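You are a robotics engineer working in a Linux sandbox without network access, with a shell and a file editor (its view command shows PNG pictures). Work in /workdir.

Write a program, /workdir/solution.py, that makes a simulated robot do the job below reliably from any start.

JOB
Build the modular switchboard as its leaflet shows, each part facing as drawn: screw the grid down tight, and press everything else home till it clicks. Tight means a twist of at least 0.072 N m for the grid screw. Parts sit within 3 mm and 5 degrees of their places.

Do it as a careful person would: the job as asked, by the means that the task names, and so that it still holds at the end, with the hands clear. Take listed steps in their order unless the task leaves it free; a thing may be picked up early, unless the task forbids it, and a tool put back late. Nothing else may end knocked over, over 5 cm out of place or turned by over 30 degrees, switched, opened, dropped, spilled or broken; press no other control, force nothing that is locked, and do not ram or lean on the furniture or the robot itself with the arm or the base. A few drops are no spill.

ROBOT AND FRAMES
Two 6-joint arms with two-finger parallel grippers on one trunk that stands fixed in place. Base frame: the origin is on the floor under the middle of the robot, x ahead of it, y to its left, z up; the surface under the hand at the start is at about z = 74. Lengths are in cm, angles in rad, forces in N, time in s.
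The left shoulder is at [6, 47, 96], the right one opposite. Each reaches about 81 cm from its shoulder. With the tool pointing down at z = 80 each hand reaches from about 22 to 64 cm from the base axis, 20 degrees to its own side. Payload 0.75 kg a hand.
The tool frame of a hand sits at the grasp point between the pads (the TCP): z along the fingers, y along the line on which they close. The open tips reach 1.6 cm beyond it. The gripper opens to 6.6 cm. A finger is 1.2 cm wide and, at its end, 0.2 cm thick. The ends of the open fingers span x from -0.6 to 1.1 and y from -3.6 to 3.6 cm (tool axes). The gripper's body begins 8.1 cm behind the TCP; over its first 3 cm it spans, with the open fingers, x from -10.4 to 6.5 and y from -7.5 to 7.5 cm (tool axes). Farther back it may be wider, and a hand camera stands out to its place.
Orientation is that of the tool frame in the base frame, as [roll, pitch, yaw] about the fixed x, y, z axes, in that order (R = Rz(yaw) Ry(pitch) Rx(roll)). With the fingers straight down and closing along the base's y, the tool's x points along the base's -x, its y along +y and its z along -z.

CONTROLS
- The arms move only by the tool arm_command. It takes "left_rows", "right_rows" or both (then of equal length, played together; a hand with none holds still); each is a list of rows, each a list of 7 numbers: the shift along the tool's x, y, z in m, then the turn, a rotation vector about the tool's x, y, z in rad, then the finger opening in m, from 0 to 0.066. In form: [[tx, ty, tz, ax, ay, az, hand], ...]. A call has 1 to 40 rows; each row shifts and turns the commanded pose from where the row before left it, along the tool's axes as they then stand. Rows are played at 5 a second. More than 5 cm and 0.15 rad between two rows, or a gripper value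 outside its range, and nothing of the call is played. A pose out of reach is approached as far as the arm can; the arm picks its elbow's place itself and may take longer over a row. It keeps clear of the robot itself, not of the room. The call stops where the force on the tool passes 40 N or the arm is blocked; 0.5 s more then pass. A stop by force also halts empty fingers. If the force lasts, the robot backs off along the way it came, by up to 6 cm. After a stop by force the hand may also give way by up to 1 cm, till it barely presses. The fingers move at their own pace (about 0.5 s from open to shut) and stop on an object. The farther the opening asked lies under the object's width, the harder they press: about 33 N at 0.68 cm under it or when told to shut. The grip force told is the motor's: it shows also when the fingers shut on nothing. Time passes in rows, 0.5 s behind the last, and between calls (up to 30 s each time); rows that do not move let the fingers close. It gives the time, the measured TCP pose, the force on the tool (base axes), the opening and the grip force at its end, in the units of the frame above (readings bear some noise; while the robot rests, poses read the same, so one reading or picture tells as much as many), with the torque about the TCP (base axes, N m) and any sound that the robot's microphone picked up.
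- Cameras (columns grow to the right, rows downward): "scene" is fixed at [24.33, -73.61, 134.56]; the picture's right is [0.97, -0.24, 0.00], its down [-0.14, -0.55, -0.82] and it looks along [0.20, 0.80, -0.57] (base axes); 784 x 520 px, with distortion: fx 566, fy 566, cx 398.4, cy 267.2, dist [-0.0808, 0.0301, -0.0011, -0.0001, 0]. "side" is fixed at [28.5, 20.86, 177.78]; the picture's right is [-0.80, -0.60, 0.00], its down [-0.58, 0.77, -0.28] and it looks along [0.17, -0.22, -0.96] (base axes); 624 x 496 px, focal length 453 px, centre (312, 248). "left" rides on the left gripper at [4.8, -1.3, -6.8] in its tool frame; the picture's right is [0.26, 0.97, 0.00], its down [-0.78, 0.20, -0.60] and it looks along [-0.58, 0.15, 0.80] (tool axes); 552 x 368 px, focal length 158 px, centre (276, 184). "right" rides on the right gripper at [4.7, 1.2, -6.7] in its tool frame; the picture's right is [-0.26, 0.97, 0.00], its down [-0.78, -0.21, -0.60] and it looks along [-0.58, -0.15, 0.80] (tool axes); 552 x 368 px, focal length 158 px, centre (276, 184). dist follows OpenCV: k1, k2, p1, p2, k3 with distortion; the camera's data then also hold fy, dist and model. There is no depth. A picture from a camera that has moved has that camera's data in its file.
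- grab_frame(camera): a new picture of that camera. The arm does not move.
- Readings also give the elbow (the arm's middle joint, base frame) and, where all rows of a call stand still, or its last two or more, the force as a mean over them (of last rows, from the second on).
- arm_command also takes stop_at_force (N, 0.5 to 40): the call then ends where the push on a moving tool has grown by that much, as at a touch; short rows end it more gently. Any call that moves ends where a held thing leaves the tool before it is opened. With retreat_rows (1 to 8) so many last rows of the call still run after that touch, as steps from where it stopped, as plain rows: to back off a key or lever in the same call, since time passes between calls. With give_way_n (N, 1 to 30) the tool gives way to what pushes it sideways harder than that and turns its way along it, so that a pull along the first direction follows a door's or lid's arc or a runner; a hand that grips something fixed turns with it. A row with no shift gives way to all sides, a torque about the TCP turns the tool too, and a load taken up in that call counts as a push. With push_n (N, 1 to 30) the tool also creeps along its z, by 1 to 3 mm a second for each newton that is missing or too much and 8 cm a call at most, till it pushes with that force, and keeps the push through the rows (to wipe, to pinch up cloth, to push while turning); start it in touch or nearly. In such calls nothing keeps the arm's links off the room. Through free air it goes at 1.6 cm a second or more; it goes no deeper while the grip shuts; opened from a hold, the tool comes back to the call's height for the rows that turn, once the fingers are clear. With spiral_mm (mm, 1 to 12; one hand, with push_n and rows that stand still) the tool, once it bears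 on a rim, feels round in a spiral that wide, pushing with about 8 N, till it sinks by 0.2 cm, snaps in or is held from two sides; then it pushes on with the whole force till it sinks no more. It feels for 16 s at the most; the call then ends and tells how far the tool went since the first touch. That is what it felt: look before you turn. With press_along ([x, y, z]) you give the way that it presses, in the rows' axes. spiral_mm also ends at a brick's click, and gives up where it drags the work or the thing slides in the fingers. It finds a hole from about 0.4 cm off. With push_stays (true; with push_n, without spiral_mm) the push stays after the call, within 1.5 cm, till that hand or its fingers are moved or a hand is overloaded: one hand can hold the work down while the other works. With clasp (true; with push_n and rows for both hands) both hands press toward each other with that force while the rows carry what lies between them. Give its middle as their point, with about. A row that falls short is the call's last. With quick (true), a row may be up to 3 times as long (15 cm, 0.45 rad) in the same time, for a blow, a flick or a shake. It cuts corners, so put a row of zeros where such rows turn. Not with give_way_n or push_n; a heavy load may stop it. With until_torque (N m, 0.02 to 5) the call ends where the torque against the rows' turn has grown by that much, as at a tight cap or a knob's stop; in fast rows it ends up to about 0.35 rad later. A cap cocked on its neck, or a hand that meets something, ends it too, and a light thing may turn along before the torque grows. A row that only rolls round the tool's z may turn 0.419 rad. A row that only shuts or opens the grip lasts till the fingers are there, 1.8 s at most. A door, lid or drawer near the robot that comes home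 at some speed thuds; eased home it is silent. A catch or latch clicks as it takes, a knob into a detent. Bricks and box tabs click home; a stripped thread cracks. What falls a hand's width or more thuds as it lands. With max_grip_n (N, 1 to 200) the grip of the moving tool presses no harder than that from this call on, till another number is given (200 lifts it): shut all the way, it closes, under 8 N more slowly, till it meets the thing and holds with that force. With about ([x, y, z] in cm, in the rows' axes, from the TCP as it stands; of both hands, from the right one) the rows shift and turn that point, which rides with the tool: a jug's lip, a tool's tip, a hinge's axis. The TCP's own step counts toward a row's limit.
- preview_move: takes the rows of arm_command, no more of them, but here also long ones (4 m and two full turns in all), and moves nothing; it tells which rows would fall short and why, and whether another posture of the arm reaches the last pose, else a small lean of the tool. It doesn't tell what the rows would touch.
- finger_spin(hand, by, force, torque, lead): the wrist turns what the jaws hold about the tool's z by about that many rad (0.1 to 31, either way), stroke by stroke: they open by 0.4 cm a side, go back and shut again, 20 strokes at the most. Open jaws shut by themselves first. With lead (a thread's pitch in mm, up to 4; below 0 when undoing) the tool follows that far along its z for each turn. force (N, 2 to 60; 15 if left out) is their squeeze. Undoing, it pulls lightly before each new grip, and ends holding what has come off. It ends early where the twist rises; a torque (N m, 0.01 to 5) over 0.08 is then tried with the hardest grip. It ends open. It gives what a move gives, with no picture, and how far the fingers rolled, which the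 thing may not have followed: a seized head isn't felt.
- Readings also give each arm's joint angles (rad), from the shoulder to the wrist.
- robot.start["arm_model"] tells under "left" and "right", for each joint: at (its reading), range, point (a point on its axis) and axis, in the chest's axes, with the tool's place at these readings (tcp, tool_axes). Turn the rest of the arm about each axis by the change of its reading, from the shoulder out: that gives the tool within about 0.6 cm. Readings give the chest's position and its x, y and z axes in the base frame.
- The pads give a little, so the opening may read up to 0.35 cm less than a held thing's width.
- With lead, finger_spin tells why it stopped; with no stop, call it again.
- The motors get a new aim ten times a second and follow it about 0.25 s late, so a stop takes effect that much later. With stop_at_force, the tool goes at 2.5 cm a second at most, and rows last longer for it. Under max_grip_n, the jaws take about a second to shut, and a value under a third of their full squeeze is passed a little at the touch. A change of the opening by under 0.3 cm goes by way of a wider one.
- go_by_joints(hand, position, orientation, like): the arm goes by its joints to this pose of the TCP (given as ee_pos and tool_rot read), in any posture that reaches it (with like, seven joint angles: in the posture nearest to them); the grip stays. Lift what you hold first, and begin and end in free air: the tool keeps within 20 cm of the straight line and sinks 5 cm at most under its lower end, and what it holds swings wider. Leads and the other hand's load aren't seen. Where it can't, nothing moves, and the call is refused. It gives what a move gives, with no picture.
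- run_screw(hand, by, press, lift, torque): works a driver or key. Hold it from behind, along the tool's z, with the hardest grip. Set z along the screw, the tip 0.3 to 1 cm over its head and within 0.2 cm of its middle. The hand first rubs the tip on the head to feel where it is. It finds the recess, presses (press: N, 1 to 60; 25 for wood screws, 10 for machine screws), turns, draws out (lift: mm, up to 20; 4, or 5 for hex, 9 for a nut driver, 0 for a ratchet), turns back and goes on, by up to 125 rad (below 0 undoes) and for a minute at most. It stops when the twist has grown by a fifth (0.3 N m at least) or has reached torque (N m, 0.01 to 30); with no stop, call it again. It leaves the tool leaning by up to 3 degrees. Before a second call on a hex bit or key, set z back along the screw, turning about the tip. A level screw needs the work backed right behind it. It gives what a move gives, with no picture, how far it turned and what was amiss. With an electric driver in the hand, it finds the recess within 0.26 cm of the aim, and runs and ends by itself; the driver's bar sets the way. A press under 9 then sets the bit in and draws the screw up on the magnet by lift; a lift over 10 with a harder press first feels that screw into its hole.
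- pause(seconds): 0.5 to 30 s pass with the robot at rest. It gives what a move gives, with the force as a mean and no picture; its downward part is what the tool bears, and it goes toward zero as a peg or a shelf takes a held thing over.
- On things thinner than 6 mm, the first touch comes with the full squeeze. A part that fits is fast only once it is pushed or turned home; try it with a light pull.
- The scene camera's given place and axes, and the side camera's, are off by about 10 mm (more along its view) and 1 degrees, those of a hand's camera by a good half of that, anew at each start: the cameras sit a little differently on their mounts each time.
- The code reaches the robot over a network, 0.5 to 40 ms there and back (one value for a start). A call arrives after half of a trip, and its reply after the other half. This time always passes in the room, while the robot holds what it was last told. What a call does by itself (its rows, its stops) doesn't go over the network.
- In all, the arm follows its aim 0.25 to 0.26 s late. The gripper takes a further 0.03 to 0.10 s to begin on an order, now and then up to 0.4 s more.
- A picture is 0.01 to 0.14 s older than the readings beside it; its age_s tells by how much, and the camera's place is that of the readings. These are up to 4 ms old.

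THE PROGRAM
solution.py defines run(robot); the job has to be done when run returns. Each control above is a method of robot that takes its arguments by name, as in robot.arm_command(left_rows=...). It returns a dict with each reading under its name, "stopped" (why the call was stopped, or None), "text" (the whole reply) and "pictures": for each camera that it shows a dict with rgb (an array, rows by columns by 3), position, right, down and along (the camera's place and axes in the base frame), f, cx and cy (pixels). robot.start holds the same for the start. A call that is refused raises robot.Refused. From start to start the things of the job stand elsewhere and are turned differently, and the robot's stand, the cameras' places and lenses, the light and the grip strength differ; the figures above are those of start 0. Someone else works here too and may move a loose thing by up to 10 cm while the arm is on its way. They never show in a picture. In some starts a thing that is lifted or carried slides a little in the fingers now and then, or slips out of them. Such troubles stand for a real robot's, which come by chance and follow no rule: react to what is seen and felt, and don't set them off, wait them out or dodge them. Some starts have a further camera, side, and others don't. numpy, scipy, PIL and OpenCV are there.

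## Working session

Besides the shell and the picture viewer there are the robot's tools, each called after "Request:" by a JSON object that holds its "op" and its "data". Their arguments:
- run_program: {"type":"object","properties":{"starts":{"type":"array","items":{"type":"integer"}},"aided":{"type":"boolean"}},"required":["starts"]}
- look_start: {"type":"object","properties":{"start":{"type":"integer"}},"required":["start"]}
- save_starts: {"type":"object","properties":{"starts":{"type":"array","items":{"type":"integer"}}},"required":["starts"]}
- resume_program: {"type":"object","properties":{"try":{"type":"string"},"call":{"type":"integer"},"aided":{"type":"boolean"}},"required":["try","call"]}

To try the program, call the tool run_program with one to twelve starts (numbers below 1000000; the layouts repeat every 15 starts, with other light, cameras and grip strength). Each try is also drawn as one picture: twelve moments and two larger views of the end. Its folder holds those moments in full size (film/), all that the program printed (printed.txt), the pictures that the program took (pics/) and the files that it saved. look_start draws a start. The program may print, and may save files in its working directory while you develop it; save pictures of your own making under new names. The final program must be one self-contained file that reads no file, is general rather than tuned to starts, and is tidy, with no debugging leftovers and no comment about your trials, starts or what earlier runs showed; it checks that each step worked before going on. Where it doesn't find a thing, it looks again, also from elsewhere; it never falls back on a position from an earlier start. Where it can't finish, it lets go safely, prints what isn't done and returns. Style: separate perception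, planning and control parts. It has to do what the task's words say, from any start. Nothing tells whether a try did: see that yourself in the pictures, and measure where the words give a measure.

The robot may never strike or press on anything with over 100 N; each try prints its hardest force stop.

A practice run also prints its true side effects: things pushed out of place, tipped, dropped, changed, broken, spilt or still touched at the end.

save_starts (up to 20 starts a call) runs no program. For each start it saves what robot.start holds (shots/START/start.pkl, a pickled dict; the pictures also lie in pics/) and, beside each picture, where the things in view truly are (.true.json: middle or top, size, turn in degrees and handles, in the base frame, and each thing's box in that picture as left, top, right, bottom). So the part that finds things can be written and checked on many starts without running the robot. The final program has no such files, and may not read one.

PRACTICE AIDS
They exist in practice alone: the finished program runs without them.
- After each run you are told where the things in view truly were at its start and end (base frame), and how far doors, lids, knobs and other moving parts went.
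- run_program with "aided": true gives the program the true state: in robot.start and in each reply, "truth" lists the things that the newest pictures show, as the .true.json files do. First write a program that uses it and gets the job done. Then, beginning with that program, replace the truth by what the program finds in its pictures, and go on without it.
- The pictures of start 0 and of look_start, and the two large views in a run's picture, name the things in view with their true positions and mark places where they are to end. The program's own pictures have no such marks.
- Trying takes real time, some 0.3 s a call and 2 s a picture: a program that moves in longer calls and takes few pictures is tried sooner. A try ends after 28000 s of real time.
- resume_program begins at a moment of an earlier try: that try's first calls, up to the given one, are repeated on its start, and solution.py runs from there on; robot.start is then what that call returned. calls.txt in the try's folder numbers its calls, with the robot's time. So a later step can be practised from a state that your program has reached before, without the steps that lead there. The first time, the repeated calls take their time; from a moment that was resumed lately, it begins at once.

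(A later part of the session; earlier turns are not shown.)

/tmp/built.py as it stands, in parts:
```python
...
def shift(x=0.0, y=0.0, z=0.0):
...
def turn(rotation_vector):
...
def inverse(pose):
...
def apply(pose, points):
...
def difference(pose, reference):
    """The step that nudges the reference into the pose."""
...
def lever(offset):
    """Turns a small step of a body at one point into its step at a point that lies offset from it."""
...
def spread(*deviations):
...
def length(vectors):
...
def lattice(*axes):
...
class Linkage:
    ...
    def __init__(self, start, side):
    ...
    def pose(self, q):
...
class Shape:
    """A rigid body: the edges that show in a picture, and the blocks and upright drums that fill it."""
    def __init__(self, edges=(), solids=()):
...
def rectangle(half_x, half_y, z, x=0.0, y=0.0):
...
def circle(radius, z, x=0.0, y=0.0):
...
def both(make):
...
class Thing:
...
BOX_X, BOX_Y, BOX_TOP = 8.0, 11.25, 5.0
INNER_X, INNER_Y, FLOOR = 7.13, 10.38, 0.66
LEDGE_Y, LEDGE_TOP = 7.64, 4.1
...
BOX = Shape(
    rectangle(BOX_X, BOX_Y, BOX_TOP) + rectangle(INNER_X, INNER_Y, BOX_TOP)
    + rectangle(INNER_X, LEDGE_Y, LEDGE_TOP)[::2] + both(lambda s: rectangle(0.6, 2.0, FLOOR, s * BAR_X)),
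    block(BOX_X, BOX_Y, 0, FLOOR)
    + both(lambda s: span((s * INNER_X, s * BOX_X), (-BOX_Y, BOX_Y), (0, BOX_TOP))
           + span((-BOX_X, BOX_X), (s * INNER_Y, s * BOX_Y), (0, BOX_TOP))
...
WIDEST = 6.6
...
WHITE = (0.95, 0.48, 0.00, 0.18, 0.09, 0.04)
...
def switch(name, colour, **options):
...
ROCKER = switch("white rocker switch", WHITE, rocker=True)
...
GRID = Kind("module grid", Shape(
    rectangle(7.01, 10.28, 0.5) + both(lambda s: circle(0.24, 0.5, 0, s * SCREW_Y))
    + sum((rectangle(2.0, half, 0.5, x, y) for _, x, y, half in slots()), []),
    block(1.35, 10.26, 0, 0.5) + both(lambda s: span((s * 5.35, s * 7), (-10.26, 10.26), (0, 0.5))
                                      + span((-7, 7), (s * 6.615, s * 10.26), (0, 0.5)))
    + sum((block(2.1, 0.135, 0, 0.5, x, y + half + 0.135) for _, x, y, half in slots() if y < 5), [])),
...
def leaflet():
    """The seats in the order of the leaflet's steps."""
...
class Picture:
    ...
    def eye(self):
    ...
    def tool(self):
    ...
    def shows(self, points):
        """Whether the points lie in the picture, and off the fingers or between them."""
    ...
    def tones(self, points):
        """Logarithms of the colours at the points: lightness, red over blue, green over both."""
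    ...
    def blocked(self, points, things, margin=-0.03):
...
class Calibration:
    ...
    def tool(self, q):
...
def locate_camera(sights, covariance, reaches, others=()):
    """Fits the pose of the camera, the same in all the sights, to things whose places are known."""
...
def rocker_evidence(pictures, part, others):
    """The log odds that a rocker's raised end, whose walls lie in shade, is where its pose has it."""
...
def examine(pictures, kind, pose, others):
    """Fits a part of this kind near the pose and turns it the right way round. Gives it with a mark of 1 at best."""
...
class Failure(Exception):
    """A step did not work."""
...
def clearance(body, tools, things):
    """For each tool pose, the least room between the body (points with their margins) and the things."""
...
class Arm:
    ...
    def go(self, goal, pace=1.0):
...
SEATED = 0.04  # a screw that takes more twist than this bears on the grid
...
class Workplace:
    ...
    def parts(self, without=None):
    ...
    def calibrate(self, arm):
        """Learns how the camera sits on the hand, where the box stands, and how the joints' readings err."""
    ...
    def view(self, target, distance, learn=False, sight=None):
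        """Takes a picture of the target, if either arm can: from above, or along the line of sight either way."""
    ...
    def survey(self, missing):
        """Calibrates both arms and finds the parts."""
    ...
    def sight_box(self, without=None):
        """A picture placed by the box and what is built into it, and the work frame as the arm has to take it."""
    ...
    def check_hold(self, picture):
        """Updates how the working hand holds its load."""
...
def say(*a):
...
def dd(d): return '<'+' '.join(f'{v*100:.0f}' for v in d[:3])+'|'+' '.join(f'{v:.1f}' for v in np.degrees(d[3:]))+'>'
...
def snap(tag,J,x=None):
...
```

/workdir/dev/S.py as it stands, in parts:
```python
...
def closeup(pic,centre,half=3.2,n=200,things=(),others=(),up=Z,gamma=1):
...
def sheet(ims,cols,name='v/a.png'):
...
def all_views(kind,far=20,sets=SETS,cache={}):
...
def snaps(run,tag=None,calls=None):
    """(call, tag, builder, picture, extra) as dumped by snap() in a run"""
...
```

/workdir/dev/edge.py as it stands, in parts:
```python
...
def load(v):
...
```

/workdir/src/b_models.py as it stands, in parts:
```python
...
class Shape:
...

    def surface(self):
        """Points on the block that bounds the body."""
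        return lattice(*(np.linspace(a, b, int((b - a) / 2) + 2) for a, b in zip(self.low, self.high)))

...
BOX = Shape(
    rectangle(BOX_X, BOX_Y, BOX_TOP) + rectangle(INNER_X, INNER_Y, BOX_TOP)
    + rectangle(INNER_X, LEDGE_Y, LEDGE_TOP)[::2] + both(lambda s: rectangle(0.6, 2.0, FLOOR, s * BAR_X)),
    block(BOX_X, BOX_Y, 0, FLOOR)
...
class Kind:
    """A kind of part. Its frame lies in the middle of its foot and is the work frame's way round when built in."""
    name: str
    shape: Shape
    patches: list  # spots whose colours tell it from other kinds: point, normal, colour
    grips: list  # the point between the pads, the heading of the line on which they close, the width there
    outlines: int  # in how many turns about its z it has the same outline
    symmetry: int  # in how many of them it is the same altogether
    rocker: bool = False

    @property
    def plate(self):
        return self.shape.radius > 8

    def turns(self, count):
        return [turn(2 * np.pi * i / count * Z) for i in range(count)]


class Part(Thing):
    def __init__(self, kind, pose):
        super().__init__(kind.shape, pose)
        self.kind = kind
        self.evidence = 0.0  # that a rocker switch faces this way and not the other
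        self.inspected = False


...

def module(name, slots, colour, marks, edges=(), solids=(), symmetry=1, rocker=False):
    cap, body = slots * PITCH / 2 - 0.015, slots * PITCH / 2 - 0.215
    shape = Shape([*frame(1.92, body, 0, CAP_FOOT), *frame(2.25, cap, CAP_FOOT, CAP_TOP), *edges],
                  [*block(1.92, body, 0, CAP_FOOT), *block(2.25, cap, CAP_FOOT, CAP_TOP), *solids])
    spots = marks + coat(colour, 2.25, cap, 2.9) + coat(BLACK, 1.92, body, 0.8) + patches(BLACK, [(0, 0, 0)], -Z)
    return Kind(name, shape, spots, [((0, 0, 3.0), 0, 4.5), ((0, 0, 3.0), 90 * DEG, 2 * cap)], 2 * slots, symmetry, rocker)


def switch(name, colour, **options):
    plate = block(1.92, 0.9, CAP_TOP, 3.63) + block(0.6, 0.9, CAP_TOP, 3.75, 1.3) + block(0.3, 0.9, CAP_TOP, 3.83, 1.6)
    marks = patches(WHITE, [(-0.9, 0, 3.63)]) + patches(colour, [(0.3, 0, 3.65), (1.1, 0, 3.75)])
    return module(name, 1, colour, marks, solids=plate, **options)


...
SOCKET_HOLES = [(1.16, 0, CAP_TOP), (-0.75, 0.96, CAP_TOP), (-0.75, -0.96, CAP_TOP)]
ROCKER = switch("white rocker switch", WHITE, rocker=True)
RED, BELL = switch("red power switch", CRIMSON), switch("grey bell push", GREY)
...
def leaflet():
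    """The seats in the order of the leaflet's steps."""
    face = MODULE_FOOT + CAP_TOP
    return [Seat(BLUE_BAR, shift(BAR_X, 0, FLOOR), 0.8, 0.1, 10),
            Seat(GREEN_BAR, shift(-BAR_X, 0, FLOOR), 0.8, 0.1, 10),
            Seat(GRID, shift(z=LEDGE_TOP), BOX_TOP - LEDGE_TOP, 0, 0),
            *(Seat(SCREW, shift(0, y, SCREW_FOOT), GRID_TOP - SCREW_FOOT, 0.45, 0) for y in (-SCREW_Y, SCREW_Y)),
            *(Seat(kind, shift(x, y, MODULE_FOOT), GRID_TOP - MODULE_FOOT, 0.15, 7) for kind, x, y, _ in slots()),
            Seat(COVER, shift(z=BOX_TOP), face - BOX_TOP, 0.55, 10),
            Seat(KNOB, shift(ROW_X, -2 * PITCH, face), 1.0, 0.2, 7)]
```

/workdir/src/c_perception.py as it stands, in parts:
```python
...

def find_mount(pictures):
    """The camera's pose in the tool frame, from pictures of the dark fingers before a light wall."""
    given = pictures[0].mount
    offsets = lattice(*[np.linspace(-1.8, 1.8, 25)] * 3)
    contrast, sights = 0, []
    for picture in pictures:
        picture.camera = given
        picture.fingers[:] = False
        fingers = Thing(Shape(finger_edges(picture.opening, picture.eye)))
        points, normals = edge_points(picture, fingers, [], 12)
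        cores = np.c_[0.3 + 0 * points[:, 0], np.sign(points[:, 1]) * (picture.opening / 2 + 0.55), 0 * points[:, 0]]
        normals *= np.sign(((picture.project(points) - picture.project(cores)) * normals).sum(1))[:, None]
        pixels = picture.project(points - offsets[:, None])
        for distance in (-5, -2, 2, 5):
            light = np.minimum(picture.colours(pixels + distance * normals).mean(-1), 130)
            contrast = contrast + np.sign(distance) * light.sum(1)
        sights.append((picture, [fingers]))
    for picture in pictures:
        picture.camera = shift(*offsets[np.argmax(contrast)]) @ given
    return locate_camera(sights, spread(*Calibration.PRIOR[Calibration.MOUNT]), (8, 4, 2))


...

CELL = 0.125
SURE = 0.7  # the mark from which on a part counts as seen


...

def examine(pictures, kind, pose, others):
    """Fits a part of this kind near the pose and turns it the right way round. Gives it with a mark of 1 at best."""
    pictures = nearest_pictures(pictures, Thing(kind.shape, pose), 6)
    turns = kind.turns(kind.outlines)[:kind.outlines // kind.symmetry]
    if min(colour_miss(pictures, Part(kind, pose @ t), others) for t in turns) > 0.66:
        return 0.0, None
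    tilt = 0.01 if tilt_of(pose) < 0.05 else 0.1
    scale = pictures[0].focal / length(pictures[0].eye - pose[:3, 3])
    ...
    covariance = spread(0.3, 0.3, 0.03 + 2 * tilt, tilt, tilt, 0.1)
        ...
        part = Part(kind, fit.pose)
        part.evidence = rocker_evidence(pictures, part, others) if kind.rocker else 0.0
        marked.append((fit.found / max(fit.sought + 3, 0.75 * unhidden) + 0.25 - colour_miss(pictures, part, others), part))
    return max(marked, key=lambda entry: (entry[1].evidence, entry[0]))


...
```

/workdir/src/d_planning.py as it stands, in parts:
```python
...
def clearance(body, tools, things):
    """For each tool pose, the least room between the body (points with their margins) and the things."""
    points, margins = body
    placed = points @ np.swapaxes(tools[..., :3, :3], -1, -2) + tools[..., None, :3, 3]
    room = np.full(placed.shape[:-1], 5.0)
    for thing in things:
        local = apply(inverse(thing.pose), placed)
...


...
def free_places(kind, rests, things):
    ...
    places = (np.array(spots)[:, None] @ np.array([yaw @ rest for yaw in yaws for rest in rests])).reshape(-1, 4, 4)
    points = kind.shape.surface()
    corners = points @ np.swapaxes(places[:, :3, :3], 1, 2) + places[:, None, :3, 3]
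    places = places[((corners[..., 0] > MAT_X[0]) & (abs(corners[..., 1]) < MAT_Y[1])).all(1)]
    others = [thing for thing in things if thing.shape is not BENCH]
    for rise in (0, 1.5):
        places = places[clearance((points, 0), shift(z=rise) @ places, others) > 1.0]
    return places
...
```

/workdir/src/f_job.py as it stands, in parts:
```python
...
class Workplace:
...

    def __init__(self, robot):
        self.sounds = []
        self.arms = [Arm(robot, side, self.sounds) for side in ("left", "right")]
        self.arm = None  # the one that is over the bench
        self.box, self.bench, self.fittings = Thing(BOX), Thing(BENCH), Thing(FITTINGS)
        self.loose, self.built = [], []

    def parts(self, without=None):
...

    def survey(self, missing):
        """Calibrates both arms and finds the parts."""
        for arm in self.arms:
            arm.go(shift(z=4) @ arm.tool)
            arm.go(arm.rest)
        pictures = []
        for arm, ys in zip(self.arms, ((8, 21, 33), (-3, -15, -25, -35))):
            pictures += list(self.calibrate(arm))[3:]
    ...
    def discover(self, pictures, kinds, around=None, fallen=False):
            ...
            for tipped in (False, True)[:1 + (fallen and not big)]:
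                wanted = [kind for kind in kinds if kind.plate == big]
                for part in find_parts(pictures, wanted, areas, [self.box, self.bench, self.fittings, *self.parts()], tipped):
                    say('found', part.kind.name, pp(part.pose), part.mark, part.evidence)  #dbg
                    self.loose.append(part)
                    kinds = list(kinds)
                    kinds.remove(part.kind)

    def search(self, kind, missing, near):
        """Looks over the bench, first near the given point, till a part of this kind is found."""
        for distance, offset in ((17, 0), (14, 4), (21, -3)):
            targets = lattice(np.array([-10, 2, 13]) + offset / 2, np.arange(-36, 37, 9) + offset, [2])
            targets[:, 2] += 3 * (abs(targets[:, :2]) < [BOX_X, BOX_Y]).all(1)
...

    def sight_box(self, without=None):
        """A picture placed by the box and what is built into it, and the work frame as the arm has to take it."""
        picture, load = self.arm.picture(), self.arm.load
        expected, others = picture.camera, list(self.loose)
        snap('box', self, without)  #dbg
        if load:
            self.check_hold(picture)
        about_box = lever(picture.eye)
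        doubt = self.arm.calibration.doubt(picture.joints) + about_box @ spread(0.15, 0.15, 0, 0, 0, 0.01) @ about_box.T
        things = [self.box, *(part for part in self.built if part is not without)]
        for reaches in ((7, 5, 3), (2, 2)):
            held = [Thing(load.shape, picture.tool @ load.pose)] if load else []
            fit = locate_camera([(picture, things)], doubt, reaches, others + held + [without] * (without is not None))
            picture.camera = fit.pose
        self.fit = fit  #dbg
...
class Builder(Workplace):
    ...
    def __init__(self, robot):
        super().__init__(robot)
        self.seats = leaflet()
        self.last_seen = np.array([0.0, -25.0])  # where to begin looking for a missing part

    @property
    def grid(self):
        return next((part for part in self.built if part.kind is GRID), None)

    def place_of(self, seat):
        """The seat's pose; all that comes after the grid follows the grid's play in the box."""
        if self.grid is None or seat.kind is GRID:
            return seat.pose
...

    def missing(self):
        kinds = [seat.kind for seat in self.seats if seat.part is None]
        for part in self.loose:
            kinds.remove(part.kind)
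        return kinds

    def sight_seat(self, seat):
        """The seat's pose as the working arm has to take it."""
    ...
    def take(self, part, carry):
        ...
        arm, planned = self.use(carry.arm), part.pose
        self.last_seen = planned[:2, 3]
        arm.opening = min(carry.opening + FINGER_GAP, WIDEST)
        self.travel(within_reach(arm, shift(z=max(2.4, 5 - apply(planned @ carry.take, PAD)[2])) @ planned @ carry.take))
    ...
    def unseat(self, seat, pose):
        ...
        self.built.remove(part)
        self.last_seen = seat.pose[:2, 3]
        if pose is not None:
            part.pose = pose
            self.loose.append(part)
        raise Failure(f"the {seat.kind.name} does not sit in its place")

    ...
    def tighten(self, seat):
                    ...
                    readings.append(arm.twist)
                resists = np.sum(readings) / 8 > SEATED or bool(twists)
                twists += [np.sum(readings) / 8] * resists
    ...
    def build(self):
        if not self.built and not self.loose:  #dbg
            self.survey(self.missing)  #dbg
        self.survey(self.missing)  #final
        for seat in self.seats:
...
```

View /workdir/v/a.png

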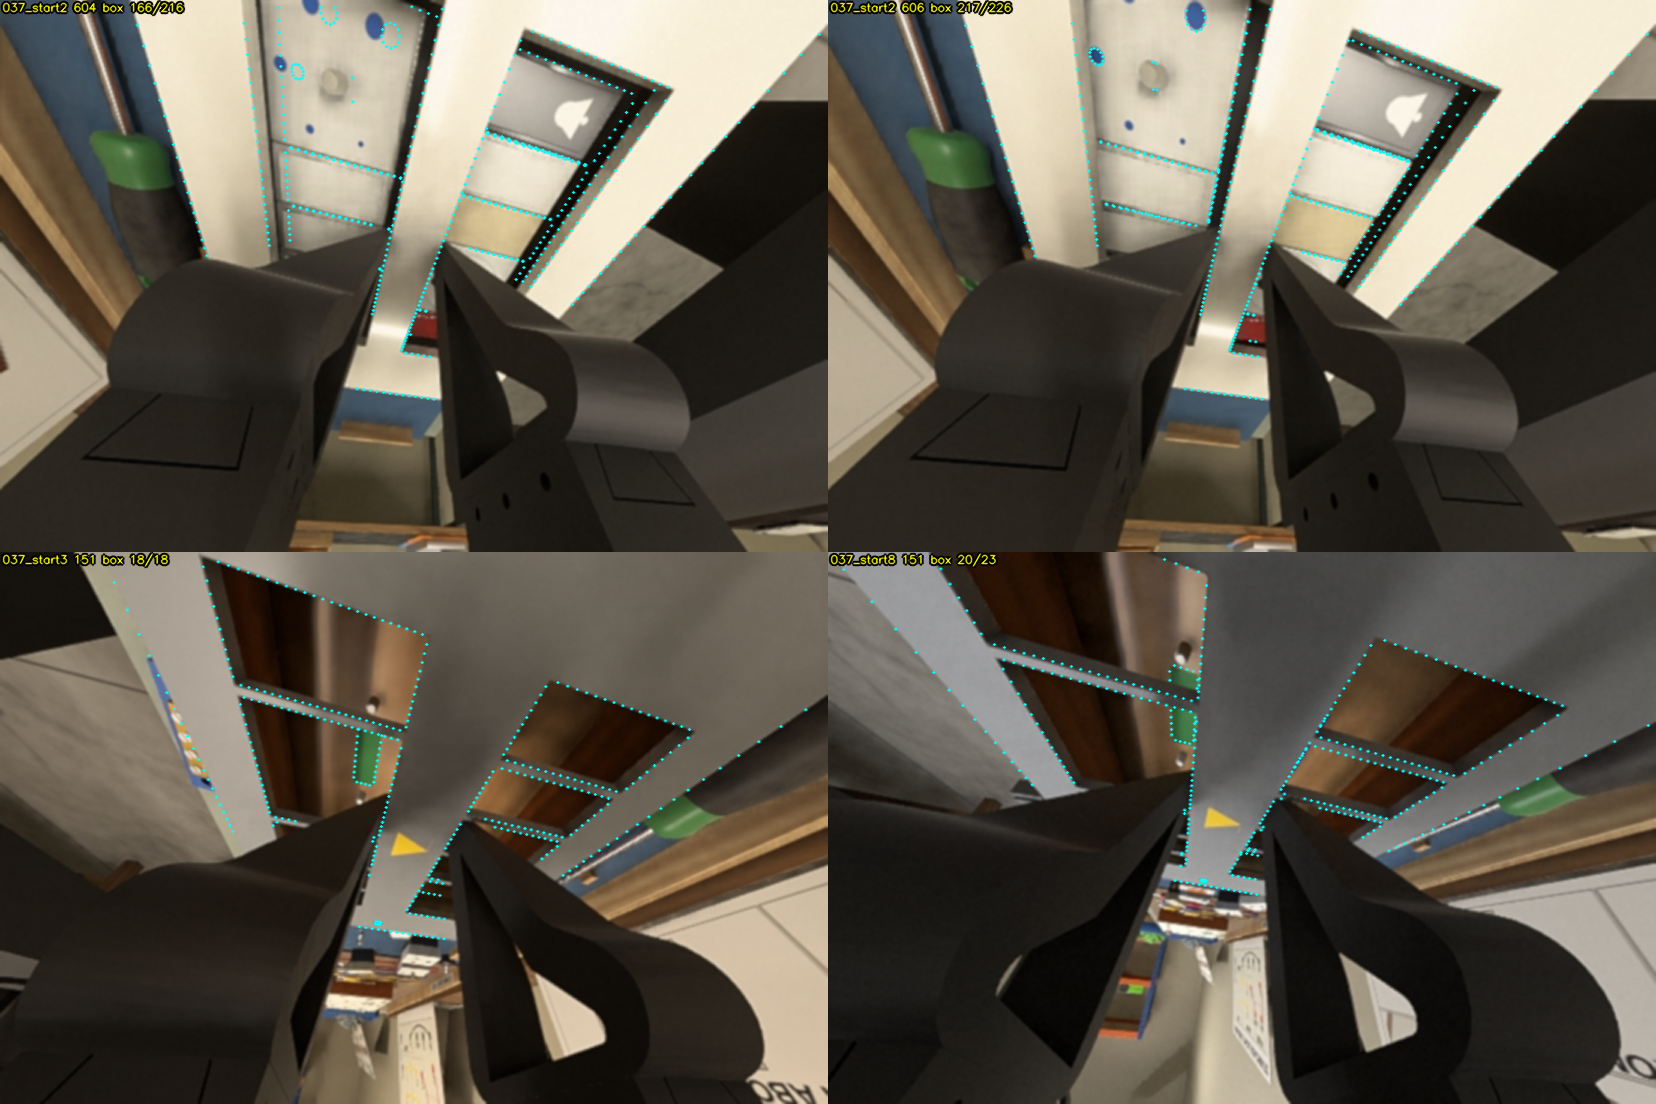

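```bash
cd /workdir && cat dev/moves.py; python3 -m dev.moves 037_start12 037_start11 037_start2 037_start3 037_start4 037_start7 037_start8 037_start10 2>&1 | cut -c1-160 | head -70
```

```text
from dev.S import *
for run in sys.argv[1:]:
    f=open(f'/workdir/runs/{run}/log.pkl','rb');known=[];i=-1;print('==',run)
    while True:
        try: n,kw,r=pickle.load(f)
        except EOFError: break
        i+=1
        if isinstance(r,str): continue
        for t in [t for t in r.get('truth') or [] if 'foot_top_z' in t]:
            same=[k for k in known if k['name']==t['name']]
            m=[k for k in same if length(np.subtract(k['centre'],t['centre']))<.35 and abs((k['yaw']-t['yaw']+180)%360-180)<6]
            if m: m[0]['last']=i;continue
            if t['foot_top_z'][0]>75.75 and t['name'] not in('grey module grid','white cover plate') or t['foot_top_z'][0]>77.5: continue
            t['last']=i;known.append(t)
            if len(same)>={'white rocker switch':4,'grid screw':2}.get(t['name'],1): print(i,t['name'],t['centre'],t['yaw'],t['tilt'],'|',[(k['centre'][:2],k['yaw'],k['last']) for k in same if k['last']<i and length(np.subtract(k['centre'],t['centre']))<12])
== 037_start12
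147 blue neutral bar [52.6, -12.4, 75.9] -74.0 0 | [([52.2, -8.5], -90.0, 144)]
156 fan regulator [51.4, -18.8, 77.4] -122.0 0 | [([48.5, -19.7], -122.0, 155)]
170 blue neutral bar [34.3, -3.3, 76.3] -30.0 1 | []
171 blue neutral bar [34.1, -3.6, 76.0] -30.0 2 | [([34.3, -3.3], -30.0, 170)]
== 037_start11
144 blue neutral bar [58.0, -3.4, 76.0] -107.0 0 | [([57.2, -3.5], -90.0, 143)]
150 blue neutral bar [34.4, -12.0, 76.0] -90.0 0 | []
199 white rocker switch [34.5, 25.5, 77.3] 0.0 1 | []
203 white rocker switch [34.6, 25.5, 76.9] 0.0 0 | [([34.5, 25.5], 0.0, 202)]
221 socket module [43.5, -11.9, 77.2] -90.0 1 | [([53.2, -10.5], -90.0, 215)]
235 green earth bar [62.9, -3.1, 75.9] -115.0 0 | [([62.2, -3.5], -90.0, 234)]
241 green earth bar [34.5, -2.7, 76.1] -88.0 0 | []
337 grid screw [31.6, -17.9, 76.5] 117.0 0 | [([31.6, -17.8], 118.0, 336)]
== 037_start2
== 037_start3
== 037_start4
== 037_start7
== 037_start8
== 037_start10
```

```bash
cd /workdir && cat > dev/q1.py <<'E'
from dev.S import *
P,_=survey(21);ims=[]
for p in P:
    if length(p.eye[:2])<12 and len(ims)<4:
        t=Thing(Shape(rectangle(INNER_X,LEDGE_Y,FLOOR)+both(lambda s:both(lambda u:circle(.2,1.4,s*3,u*2.8))),BOX.solids))
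        ims.append(closeup(p,np.array([0,0,2.]),11,540,[t],gamma=.7,up=X))
V=all_views(GRID,24)[:2]
for d,p,t,e,o in V: ims.append(closeup(p,apply(t.pose,[0,0,.5]),2,540,[t],up=t.pose[:3,0]))
sheet(ims,3)
for i,t,J,p,x in snaps('037_start3','box',[151]):
    T=p.tool@J.arm.load.pose;g=lattice(np.arange(-1,1,.02),np.arange(-1,1,.02),[.5]);y=p.tones(apply(T,g))[:,1];m=y>(y.max()+np.median(y))/2
    print(cv2.minEnclosingTriangle(g[m,None,:2].astype(np.float32))[1].round(2),y.max(),np.median(y))
E
python3 -m dev.q1
```

```text
[[[-0.61 -0.75]]

 [[-0.67  0.69]]

 [[ 0.64 -0.07]]] 1.684661865234375 0.23135161399841309
```

View /workdir/v/a.png

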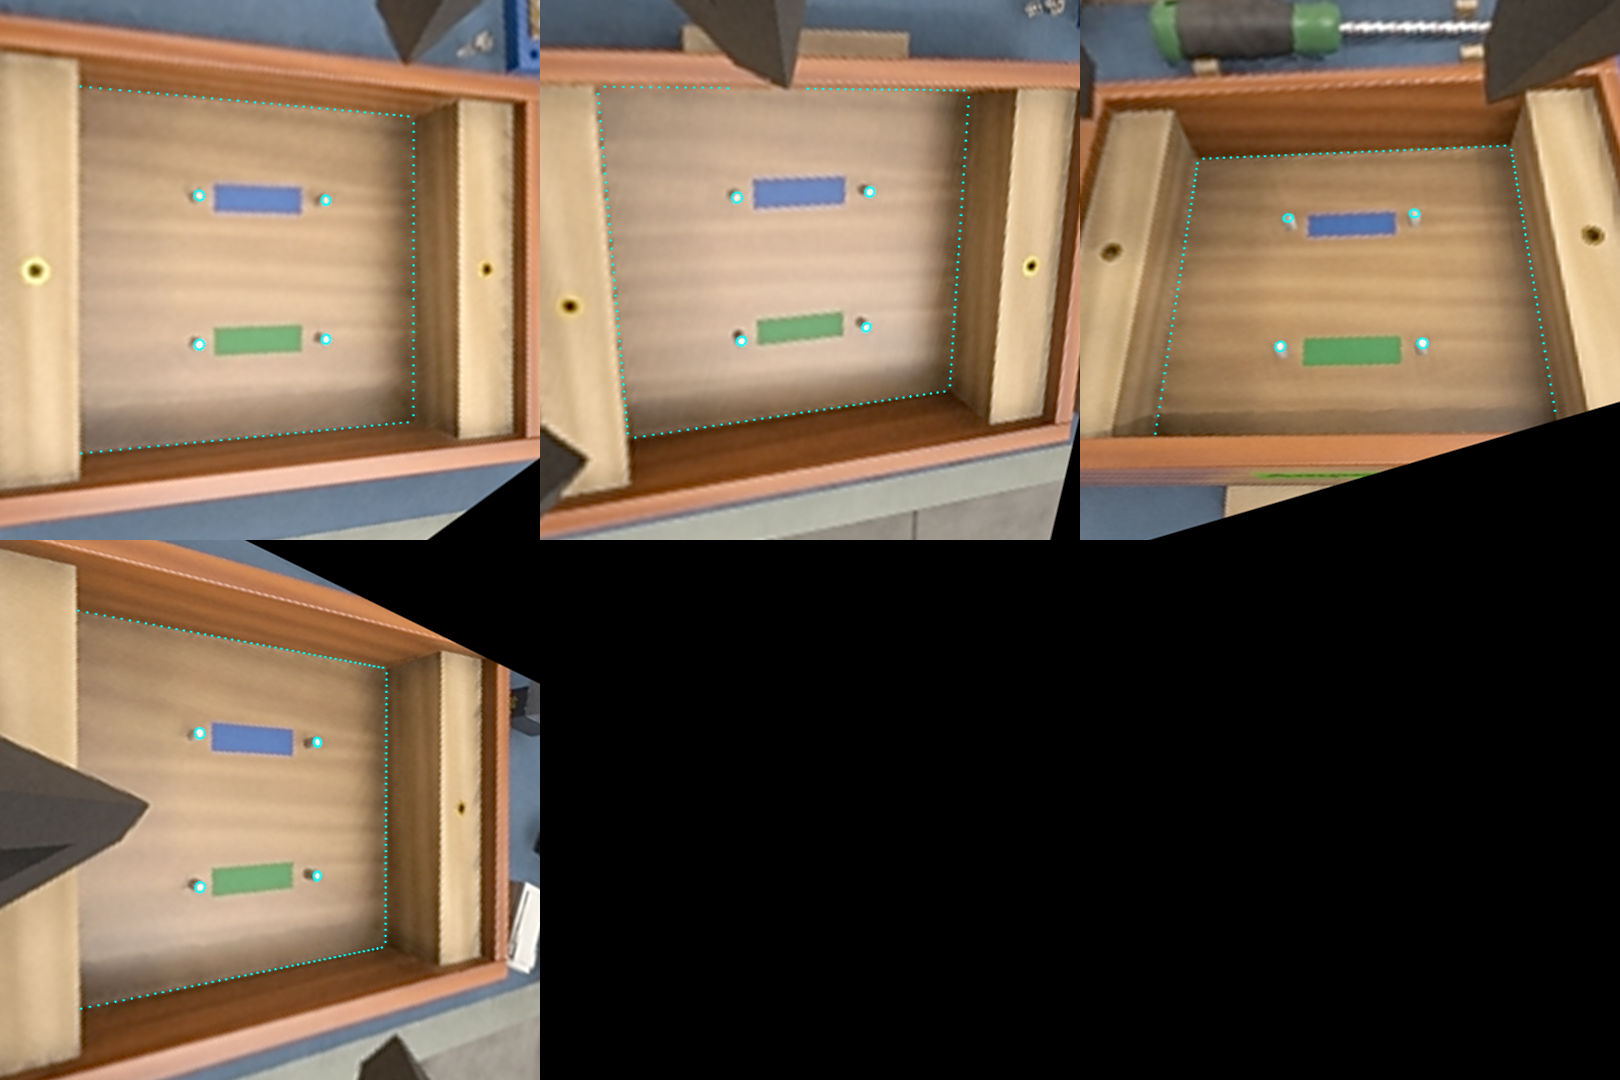

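```bash
cd /workdir && cp -r src bak/src_037 && cat > dev/p1.py <<'E'
from dev.ed import sub
# models
sub('b','''    def surface(self):''','''    def grown(self, margin):
        return Shape(solids=self.solids + margin * np.array([0, 0, 0, 1, 1, 1, 0]))

    def corners(self):
        return lattice(*zip(self.low, self.high))

    def surface(self):''')
sub('b','''    rectangle(BOX_X, BOX_Y, BOX_TOP) + rectangle(INNER_X, INNER_Y, BOX_TOP)
''','''    rectangle(BOX_X, BOX_Y, BOX_TOP) + rectangle(INNER_X, INNER_Y, BOX_TOP) + rectangle(INNER_X, LEDGE_Y, FLOOR)
''')
sub('b','''    rocker: bool = False
''','')
sub('b','''        self.evidence = 0.0  # that a rocker switch faces this way and not the other''','''        self.evidence = 0.0  # the log odds that it faces this way and not the other, where only a small sign tells''')
sub('b',"symmetry=1, rocker=False):","symmetry=1):")
sub('b',"2 * slots, symmetry, rocker)","2 * slots, symmetry)")
sub('b',"def switch(name, colour, **options):","def switch(name, colour):")
sub('b',"solids=plate, **options)","solids=plate)")
sub('b','''ROCKER = switch("white rocker switch", WHITE, rocker=True)''','''ROCKER = switch("white rocker switch", WHITE)''')
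sub('b','''face - BOX_TOP, 0.55, 10)''','''face - BOX_TOP, 0.75, 10)''')
# perception
sub('c','''CELL = 0.125
SURE = 0.7  # the mark from which on a part counts as seen
''','''def arrow_evidence(pictures, part, others):
    """The log odds that the grid's yellow arrow points the way that its pose has it."""
    evidence = 0.0
    points = apply(part.pose, lattice([-0.42, 0.42], [-0.42, 0.42], [0.5]))
    for picture in pictures:
        if picture.shows(points).all() and not picture.blocked(points, others).any():
            evidence += np.clip(15 * picture.tones(points)[:, 1] @ [1, 1, -1, -1], -12, 12)
    return evidence


FACING_SIGNS = {ROCKER: rocker_evidence, GRID: arrow_evidence}
CELL = 0.125
SURE, LIKELY = 0.7, 0.45  # the marks from which on a part counts as seen: anywhere, and where it was before
''')
sub('c','''def examine(pictures, kind, pose, others):
    """Fits a part of this kind near the pose and turns it the right way round. Gives it with a mark of 1 at best."""
''','''def examine(pictures, kind, pose, others, habit=0.0):
    """Fits a part of this kind near the pose and turns it the right way round. Gives it with a mark of about 1.

    The habit is by how much another way round must look better than the given one.
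    """
''')
sub('c','''        part.evidence = rocker_evidence(pictures, part, others) if kind.rocker else 0.0
''','''        part.evidence = FACING_SIGNS[kind](pictures, part, others) if kind in FACING_SIGNS else 0.0
''')
sub('c','''    return max(marked, key=lambda entry: (entry[1].evidence, entry[0]))
''','''    return max(marked, key=lambda entry: entry[0] + 0.1 * entry[1].evidence + habit * (entry is marked[0]))


def recognise(pictures, part, others):
    """Looks for a known part within a few millimetres of its pose. Gives a mark, and the part as it is seen."""
    best = 0.0, None
    for x, y in ((0, 0), (0, 0.5), (0, -0.5), (0.5, 0), (-0.5, 0)):
        mark, seen = examine(pictures, part.kind, shift(x, y) @ part.pose, others, habit=0.1)
        if mark > best[0] + 0.04:
            best = mark, seen
        if best[0] > 0.95:
            break
    return best
''')
# planning
sub('d','''    points, margins = body
    placed =''','''    points, margins = body
    if tools[..., 0, 0].size > 200:
        return np.concatenate([clearance(body, half, things) for half in np.array_split(tools, 2)])
    placed =''')
sub('d','''    points = kind.shape.surface()
    corners = points @''','''    corners = kind.shape.corners() @''')
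sub('d','''    for rise in (0, 1.5):
        places = places[clearance((points, 0), shift(z=rise) @ places, others) > 1.0]''','''    for points, rise in ((kind.shape.corners(), 0), (kind.shape.surface(), 0), (kind.shape.surface(), 1.5)):
        places = places[clearance((points, 0), shift(z=rise) @ places, others) > 1.0]''')
E
python3 -m dev.p1; grep -n "rocker" src/*.py dev/*.py | grep -v "^dev/p1" | cut -c1-150
```

```text
src/b_models.py:272:ROCKER = switch("white rocker switch", WHITE)
src/c_perception.py:295:def rocker_evidence(pictures, part, others):
src/c_perception.py:296:    """The log odds that a rocker's raised end, whose walls lie in shade, is where its pose has it."""
src/c_perception.py:320:FACING_SIGNS = {ROCKER: rocker_evidence, GRID: arrow_evidence}
src/f_job.py:158:        if part.kind.rocker:
src/f_job.py:164:        """Looks at a rocker switch from its sides, which tells best which way it faces."""
src/f_job.py:364:            if part.kind.rocker and part.evidence < 8 and not part.inspected:
dev/moves.py:15:            if len(same)>={'white rocker switch':4,'grid screw':2}.get(t['name'],1): print(i,t['name'],t['centre'],t['yaw'],t['tilt'],
dev/t2.py:10:        if not ok or f.mark<.85 or f.kind.rocker: print(f'{f.kind.name.split()[-1]} {f.mark*100:.0f}'+(f'e{f.evidence:.0f}' if f.kind.roc
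dev/x2.py:5:    for name,(x,y,yaw),z,gy,w in (('rocker',(40,-27.4,0),2.7,90,5.8),('green',(57.2,-18.5,0),.6,90,3.2),('fan',(51.6,-26.8,1),2.7,0,5.8),(
dev/x_common.py:9:    for key,k in (('module grid',GRID),('blue neutral',BLUE_BAR),('green earth',GREEN_BAR),('grid screw',SCREW),('amber',AMBER),('ro
dev/x_old.py:55:    for key,k in (('module grid',GRID),('blue',BLUE_BAR),('green',GREEN_BAR),('screw',SCREW),('amber',AMBER),('rocker',ROCKER),('knob'
```

```bash
cd /workdir && cat > dev/p2.py <<'E'
from dev.ed import sub
sub('f','''        self.loose, self.built = [], []
''','''        self.seats = leaflet()
        self.loose, self.built = [], []
        self.lost = []  # kinds of parts that are gone, each with the point where it was last known to be

    def missing(self):
        kinds = [seat.kind for seat in self.seats if seat.part is None]
        for part in self.loose:
            kinds.remove(part.kind)
        return kinds
''')
sub('f','''    def survey(self, missing):
...
                self.discover(pictures, missing(), np.array([x, y]))

    def discover(self, pictures, kinds, around=None, fallen=False):
        """Adds the parts of these kinds that the pictures show, anywhere or within 14 cm of a point."""
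''','''    def survey(self):
        """Calibrates both arms and finds the parts."""
        for arm in self.arms:
            arm.go(shift(z=4) @ arm.tool)
            arm.go(arm.rest)
        pictures = []
        for arm, ys in zip(self.arms, ((8, 21, 33), (-3, -15, -25, -35))):
            pictures += list(self.calibrate(arm))[3:]
            for row, y in enumerate(ys):
                for x in ((-10, 2, 14) if y < -10 else (-8, 12))[::(-1) ** row]:
                    pictures += self.view([x, y, 2], 19, learn=True)
        self.discover(pictures)
        for x, y in ((13, -10), (12, -34), (2, -19), (-9, -13), (-9, -31), (3, -37), (14, -21), (-12, -2)):
            if self.missing():
                pictures += self.view([x, y, 2], 15)
                self.discover(pictures, np.array([x, y]))

    def discover(self, pictures, around=None, fallen=False):
        """Adds the missing parts that the pictures show, anywhere or within 14 cm of a point."""
''')
sub('f','''                wanted = [kind for kind in kinds if kind.plate == big]''','''                wanted = [kind for kind in self.missing() if kind.plate == big]''')
sub('f','''                    kinds = list(kinds)
                    kinds.remove(part.kind)

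    def search(self, kind, missing, near):
...
        part.pose, part.evidence = seen.pose, abs(seen.evidence)
''','''
    def search(self, kind, near, rounds=((17, 0), (14, 4), (21, -3)), views=None):
        """Looks over the bench, first near the given point, for a missing part of this kind. Tells if it is found."""
        wanted = self.missing().count(kind)
        for distance, offset in rounds if wanted else ():
            targets = lattice(np.array([-10, 2, 13]) + offset / 2, np.arange(-36, 37, 9) + offset, [2])
            targets[:, 2] += 3 * (abs(targets[:, :2]) < [BOX_X, BOX_Y]).all(1)
            pictures = []
            for count, target in enumerate(sorted(targets, key=lambda target: length(target[:2] - near[:2]))[:views]):
                self.arm.opening = WIDEST
                pictures += self.view(target, distance)
                if count and pictures:
                    self.discover(pictures, target, fallen=True)
                if self.missing().count(kind) < wanted:
                    return True
        return False

    def lose(self, part):
        self.loose.remove(part)
        self.lost.append((part.kind, part.pose[:3, 3]))
        raise Failure(f"the {part.kind.name} is not where it was")

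    def confirm(self, part, picture):
        """Updates a loose part from a close picture."""
        snap('confirm', self, part)  #dbg
        mark, seen = recognise([picture], part, [self.box, *self.parts(part)])
        say('confirm', part.kind.name, mark, *([dd(difference(seen.pose, part.pose)), seen.evidence] if seen else []))  #dbg
        if mark < LIKELY:
            self.lose(part)
        if part.kind in FACING_SIGNS:
            seen.evidence += part.evidence * np.sign(seen.pose[:3, 0] @ part.pose[:3, 0])
            seen.pose = seen.pose @ turn(np.pi * (seen.evidence < 0) * Z)
        part.pose, part.evidence = seen.pose, abs(seen.evidence)

    def confirm_neighbours(self, part, picture):
        """Makes sure that the loose parts round this one still stand where they did, as far as the picture shows."""
        for other in self.loose:
            tops = apply(other.pose, other.shape.corners())
            tops, around = tops[np.argsort(tops[:, 2])[4:]], [self.box, *self.parts(other)]
            if other is not part and length(other.pose[:3, 3] - part.pose[:3, 3]) < 10 and picture.shows(tops).all():
                if not picture.blocked(tops, around).any(): say('neighbour', other.kind.name, recognise([picture], other, around)[0])  #dbg
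                if not picture.blocked(tops, around).any() and recognise([picture], other, around)[0] < LIKELY:
                    self.lose(other)
''')
sub('f','''    def sight_box(self, without=None):
...
        return picture, expected @ inverse(picture.camera)
''','''    def sight_box(self, without=None):
        """A picture placed by the box and what is built into it, and the work frame as the arm has to take it."""
        picture, load = self.arm.picture(), self.arm.load
        expected, others = picture.camera, [part for part in self.parts() if part is without or part in self.loose]
        snap('box', self, without)  #dbg
        if load:
            self.check_hold(picture)
        about_box = lever(picture.eye)
        doubt = self.arm.calibration.doubt(picture.joints) + about_box @ spread(0.15, 0.15, 0, 0, 0, 0.01) @ about_box.T
        fit = place_camera(picture, doubt, [self.box, *(part for part in self.built if part is not without)], others, load)
        self.fit = fit  #dbg
        picture.camera = fit.pose if fit.share > 0.5 else expected
        return picture, expected @ inverse(picture.camera)
''')
sub('c','''def find_mount(pictures):''','''def place_camera(picture, covariance, things, others, load):
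    """Fits the camera to near things, whose edges may lie close together or behind the load in the hand."""
    expected, best = picture.camera, None
    for x, y in ((0, 0), (0.25, 0), (-0.25, 0), (0, 0.25), (0, -0.25)):
        picture.camera = shift(x, y) @ expected
        for reaches, margin in (((6, 4, 3), 0.2), ((2, 2), 0.1)):
            held = [Thing(load.shape.grown(margin), picture.tool @ load.pose)] if load else []
            fit = locate_camera([(picture, things)], covariance, reaches, others + held)
            picture.camera = fit.pose
        if best is None or fit.share > best.share + 0.03:
            best = fit
        if best.share > 0.92:
            break
    return best


def find_mount(pictures):''')
sub('f','''    def __init__(self, robot):
        super().__init__(robot)
        self.seats = leaflet()
        self.last_seen = np.array([0.0, -25.0])  # where to begin looking for a missing part

''','')
sub('f','''    def missing(self):
        kinds = [seat.kind for seat in self.seats if seat.part is None]
        for part in self.loose:
            kinds.remove(part.kind)
        return kinds

    def sight_seat''','''    def sight_seat''')
sub('f','''        self.last_seen = planned[:2, 3]
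''','')
sub('f','''        self.last_seen = seat.pose[:2, 3]
        if pose is not None:
            part.pose = pose
            self.loose.append(part)
''','''        self.loose.append(part)
        if pose is None:
            self.lose(part)
        part.pose = pose
''')
sub('f','''            self.survey(self.missing)  #dbg
        self.survey(self.missing)  #final''','''            self.survey()  #dbg
        self.survey()  #final''')
sub('f','''                resists = np.sum(readings) / 8 > SEATED or bool(twists)''','''                resists = bool(np.sum(readings) / 8 > SEATED or twists)''')
E
python3 -m dev.p2; sed -i 's/f.kind.rocker/(f.kind in FACING_SIGNS)/g' dev/t2.py
cat > dev/q2.py <<'E'
from dev.S import *
import dev.S as S
for run in sys.argv[1:]:
    print('==',run);nb=[]
    S.say=lambda *a:nb.append(f'{i}{a[1].split()[-1][:4]}:{a[2]:.2f}') if a[0]=='neighbour' else None
    for i,t,J,p,x in snaps(run,'confirm'):
        J.lost=[]
        m,s=recognise([p],x,[J.box,*J.parts(x)])
        if m<.95 or x.kind is GRID: print(i,x.kind.name,round(m,2),dd(difference(s.pose,x.pose)) if s else '',round(s.evidence) if s else '')
        try: J.confirm_neighbours(x,p)
        except Failure as f: pass
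    print(*nb)
E
python3 -m dev.q2 037_start11 037_start12 037_start2
```

```text
== 037_start11
138 blue neutral bar 0.89 <8 21 4|0.4 -0.0 0.1> 0
141 blue neutral bar 0.93 <-4 -6 2|0.3 -0.1 0.0> 0
209 socket 0.91 <4 -1 0|0.1 -0.2 -0.1> 0
212 socket 0.9 <-0 1 1|0.1 -0.1 -0.0> 0
229 green earth bar 0.95 <3 19 5|0.3 0.0 0.3> 0
251 green earth bar 0.91 <6 38 2|0.2 0.1 1.8> 0
254 green earth bar 0.78 <-3 52 5|0.4 0.2 0.0> 0
263 green earth bar 0.91 <3 -3 1|0.2 0.1 -0.1> 0
266 green earth bar 0.82 <3 3 3|0.3 0.2 -0.1> 0
295 module grid 1.13 <-2 -5 0|-0.1 0.4 -0.0> 12
298 module grid 1.07 <3 3 0|-0.0 0.0 -0.0> 12
325 grid screw 0.77 <48 -6 0|0.0 0.0 0.0> 0
330 grid screw 0.71 <-3 -9 0|0.0 -0.0 0.0> 0
333 grid screw 0.75 <8 -10 1|0.0 0.0 0.0> 0
138indi:0.99 160push:0.94 163push:0.97 187scre:0.91 190scre:0.82 209indi:1.06
== 037_start12
141 blue neutral bar 0.88 <-3 -1 2|0.2 0.0 0.1> 0
158 blue neutral bar 0.92 <-13 -7 -2|0.0 -0.0 -0.4> 0
161 blue neutral bar 0.71 <-1 1 -1|-0.1 -0.2 0.2> 0
206 green earth bar 0.9 <-17 -12 -3|-0.0 -0.0 -0.2> 0
209 green earth bar 0.75 <-3 5 -1|0.0 -0.1 0.2> 0
235 module grid 1.09 <3 -5 3|-0.1 0.3 0.1> 12
238 module grid 1.12 <1 -1 4|-0.0 0.5 -180.0> 12
241 module grid 1.08 <-3 3 -1|-0.1 0.0 -0.1> 12
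244 module grid 1.05 <3 -1 -1|-0.0 -0.0 0.1> 12
138scre:1.03 158scre:0.74 161scre:0.71
== 037_start2
140 module grid 1.16 <-2 -2 1|0.1 0.1 0.1> 12
143 module grid 1.09 <-1 -2 -1|-0.1 0.1 -0.0> 12
174 amber indicator 0.73 <4 4 -2|-0.0 -0.2 -0.4> 0
177 amber indicator 0.81 <0 -2 -2|-0.0 -0.3 -0.1> 0
319 white rocker switch 0.92 <-40 11 3|0.0 -0.0 0.7> 12
433 socket 0.92 <1 2 0|0.0 0.1 0.1> 0
231regu:0.88 273regu:0.98 273knob:0.76 276regu:1.02 276knob:0.76 319blan:0.84 322blan:0.86 325blan:1.07
```

```bash
cd /workdir && cat > dev/q3.py <<'E'
from dev.S import *
import dev.S as S;S._SAY[0]=''
for run in sys.argv[1:]:
    print('==',run)
    for i,t,J,p,x in snaps(run,'box'):
        if J.arm.load and J.arm.load.kind.plate:
            t0=time.time();q,F=J.sight_box(x);print(i,J.arm.load.kind.name[:5],J.fit.found,J.fit.sought,dd(difference(F@shift(z=5),shift(z=5))),round(time.time()-t0,1))
E
python3 -m dev.q3 037_start2 037_start11 037_start3 037_start4 037_start7 037_start8 037_start10
```

```text
== 037_start2
151 modul 46 58 <5 -1 -1|-0.0 0.1 0.1> 0.1
152 modul 48 59 <2 -0 -3|0.0 0.1 0.1> 0.1
157 modul 53 58 <2 -3 -5|0.0 0.1 -0.0> 0.1
162 modul 75 83 <2 -1 0|0.0 0.1 -0.0> 0.1
165 modul 65 75 <1 -1 -1|0.0 0.2 -0.0> 0.1
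596 cover 244 264 <28 -13 -1|-0.1 0.5 -0.1> 0.4
598 cover 219 239 <25 -11 11|0.2 -0.2 -0.1> 0.6
600 cover 226 239 <31 -8 0|-0.0 0.5 -0.2> 0.3
602 cover 236 248 <26 -14 -0|-0.1 0.5 -0.4> 0.4
604 cover 213 225 <27 -12 -0|0.1 0.4 -0.3> 0.4
606 cover 197 202 <23 -15 10|0.1 -0.3 -0.1> 0.1
608 cover 218 235 <29 -12 -4|-0.1 0.4 -0.3> 0.4
617 cover 173 186 <32 -16 1|-0.1 0.4 -0.5> 0.3
622 cover 208 223 <32 -14 -0|-0.1 0.4 -0.5> 0.3
624 cover 195 207 <26 -13 9|0.1 -0.2 -0.2> 0.1
627 cover 209 221 <28 -13 9|0.2 -0.1 -0.2> 0.1
633 cover 201 218 <11 3 -2|-0.0 0.4 -0.6> 0.1
637 cover 215 236 <13 4 -1|-0.0 0.5 -0.5> 0.5
642 cover 216 237 <13 4 -1|-0.1 0.5 -0.5> 0.5
647 cover 181 191 <5 -3 2|0.1 0.2 0.3> 0.5
== 037_start11
306 modul 118 139 <10 3 -0|-0.0 0.2 -0.2> 0.2
309 modul 129 142 <6 6 -2|0.0 0.1 -0.2> 0.2
310 modul 121 137 <11 2 3|0.0 0.2 -0.3> 0.2
315 modul 137 151 <8 3 -3|-0.0 0.3 -0.3> 0.2
== 037_start3
151 modul 41 41 <1 -3 -1|-0.1 -0.1 -0.2> 0.0
== 037_start4
151 modul 35 44 <-1 -2 -4|0.0 -0.0 -0.1> 0.1
== 037_start7
151 modul 36 46 <-1 -6 -7|-0.0 -0.0 -0.1> 0.1
== 037_start8
151 modul 32 33 <7 -1 12|-0.1 -0.1 -0.1> 0.0
== 037_start10
151 modul 33 49 <-4 -4 -8|0.0 0.1 0.1> 0.1
```

```bash
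cd /workdir && grep -n "last_seen\|kind.rocker\|self.search\|def " src/f_job.py | cut -c1-130
```

```text
13:    def __init__(self, robot):
22:    def missing(self):
28:    def parts(self, without=None):
31:    def things(self, without=None):
35:    def travel(self, goal):
38:    def use(self, arm):
45:    def look(self, learn=False):
59:    def calibrate(self, arm):
94:    def view(self, target, distance, learn=False, sight=None):
106:    def survey(self):
123:    def discover(self, pictures, around=None, fallen=False):
140:    def search(self, kind, near, rounds=((17, 0), (14, 4), (21, -3)), views=None):
156:    def lose(self, part):
161:    def confirm(self, part, picture):
173:    def confirm_neighbours(self, part, picture):
183:    def inspect(self, part):
192:    def sight_box(self, without=None):
206:    def check_hold(self, picture):
222:    def grid(self):
225:    def place_of(self, seat):
231:    def sight_seat(self, seat):
238:    def lift(self, height):
241:    def take(self, part, carry):
273:    def let_go(self, pose):
284:    def set_down(self, place):
295:    def align(self, seat, twist, rise, tolerance, tries):
309:            def miss():
322:    def lower(self, target, rise, pace):
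329:    def height_over(self, target):
332:    def insert(self, seat, goal):
360:    def bring(self, seat):
364:                self.search(seat.kind, self.missing, self.last_seen)
367:            if part.kind.rocker and part.evidence < 8 and not part.inspected:
378:    def offset_of(self, seat):
393:    def unseat(self, seat, pose):
402:    def press(self, part, force, along=0.0):
416:    def snap_home(self, seat):
428:    def pinch(self, seat, grasp):
444:    def tighten(self, seat):
478:    def fasten(self, seat):
490:    def recover(self):
494:            arm.load, self.last_seen = None, arm.tool[:2, 3]
498:    def install(self, seat):
512:    def build(self):
523:def run(robot):
```

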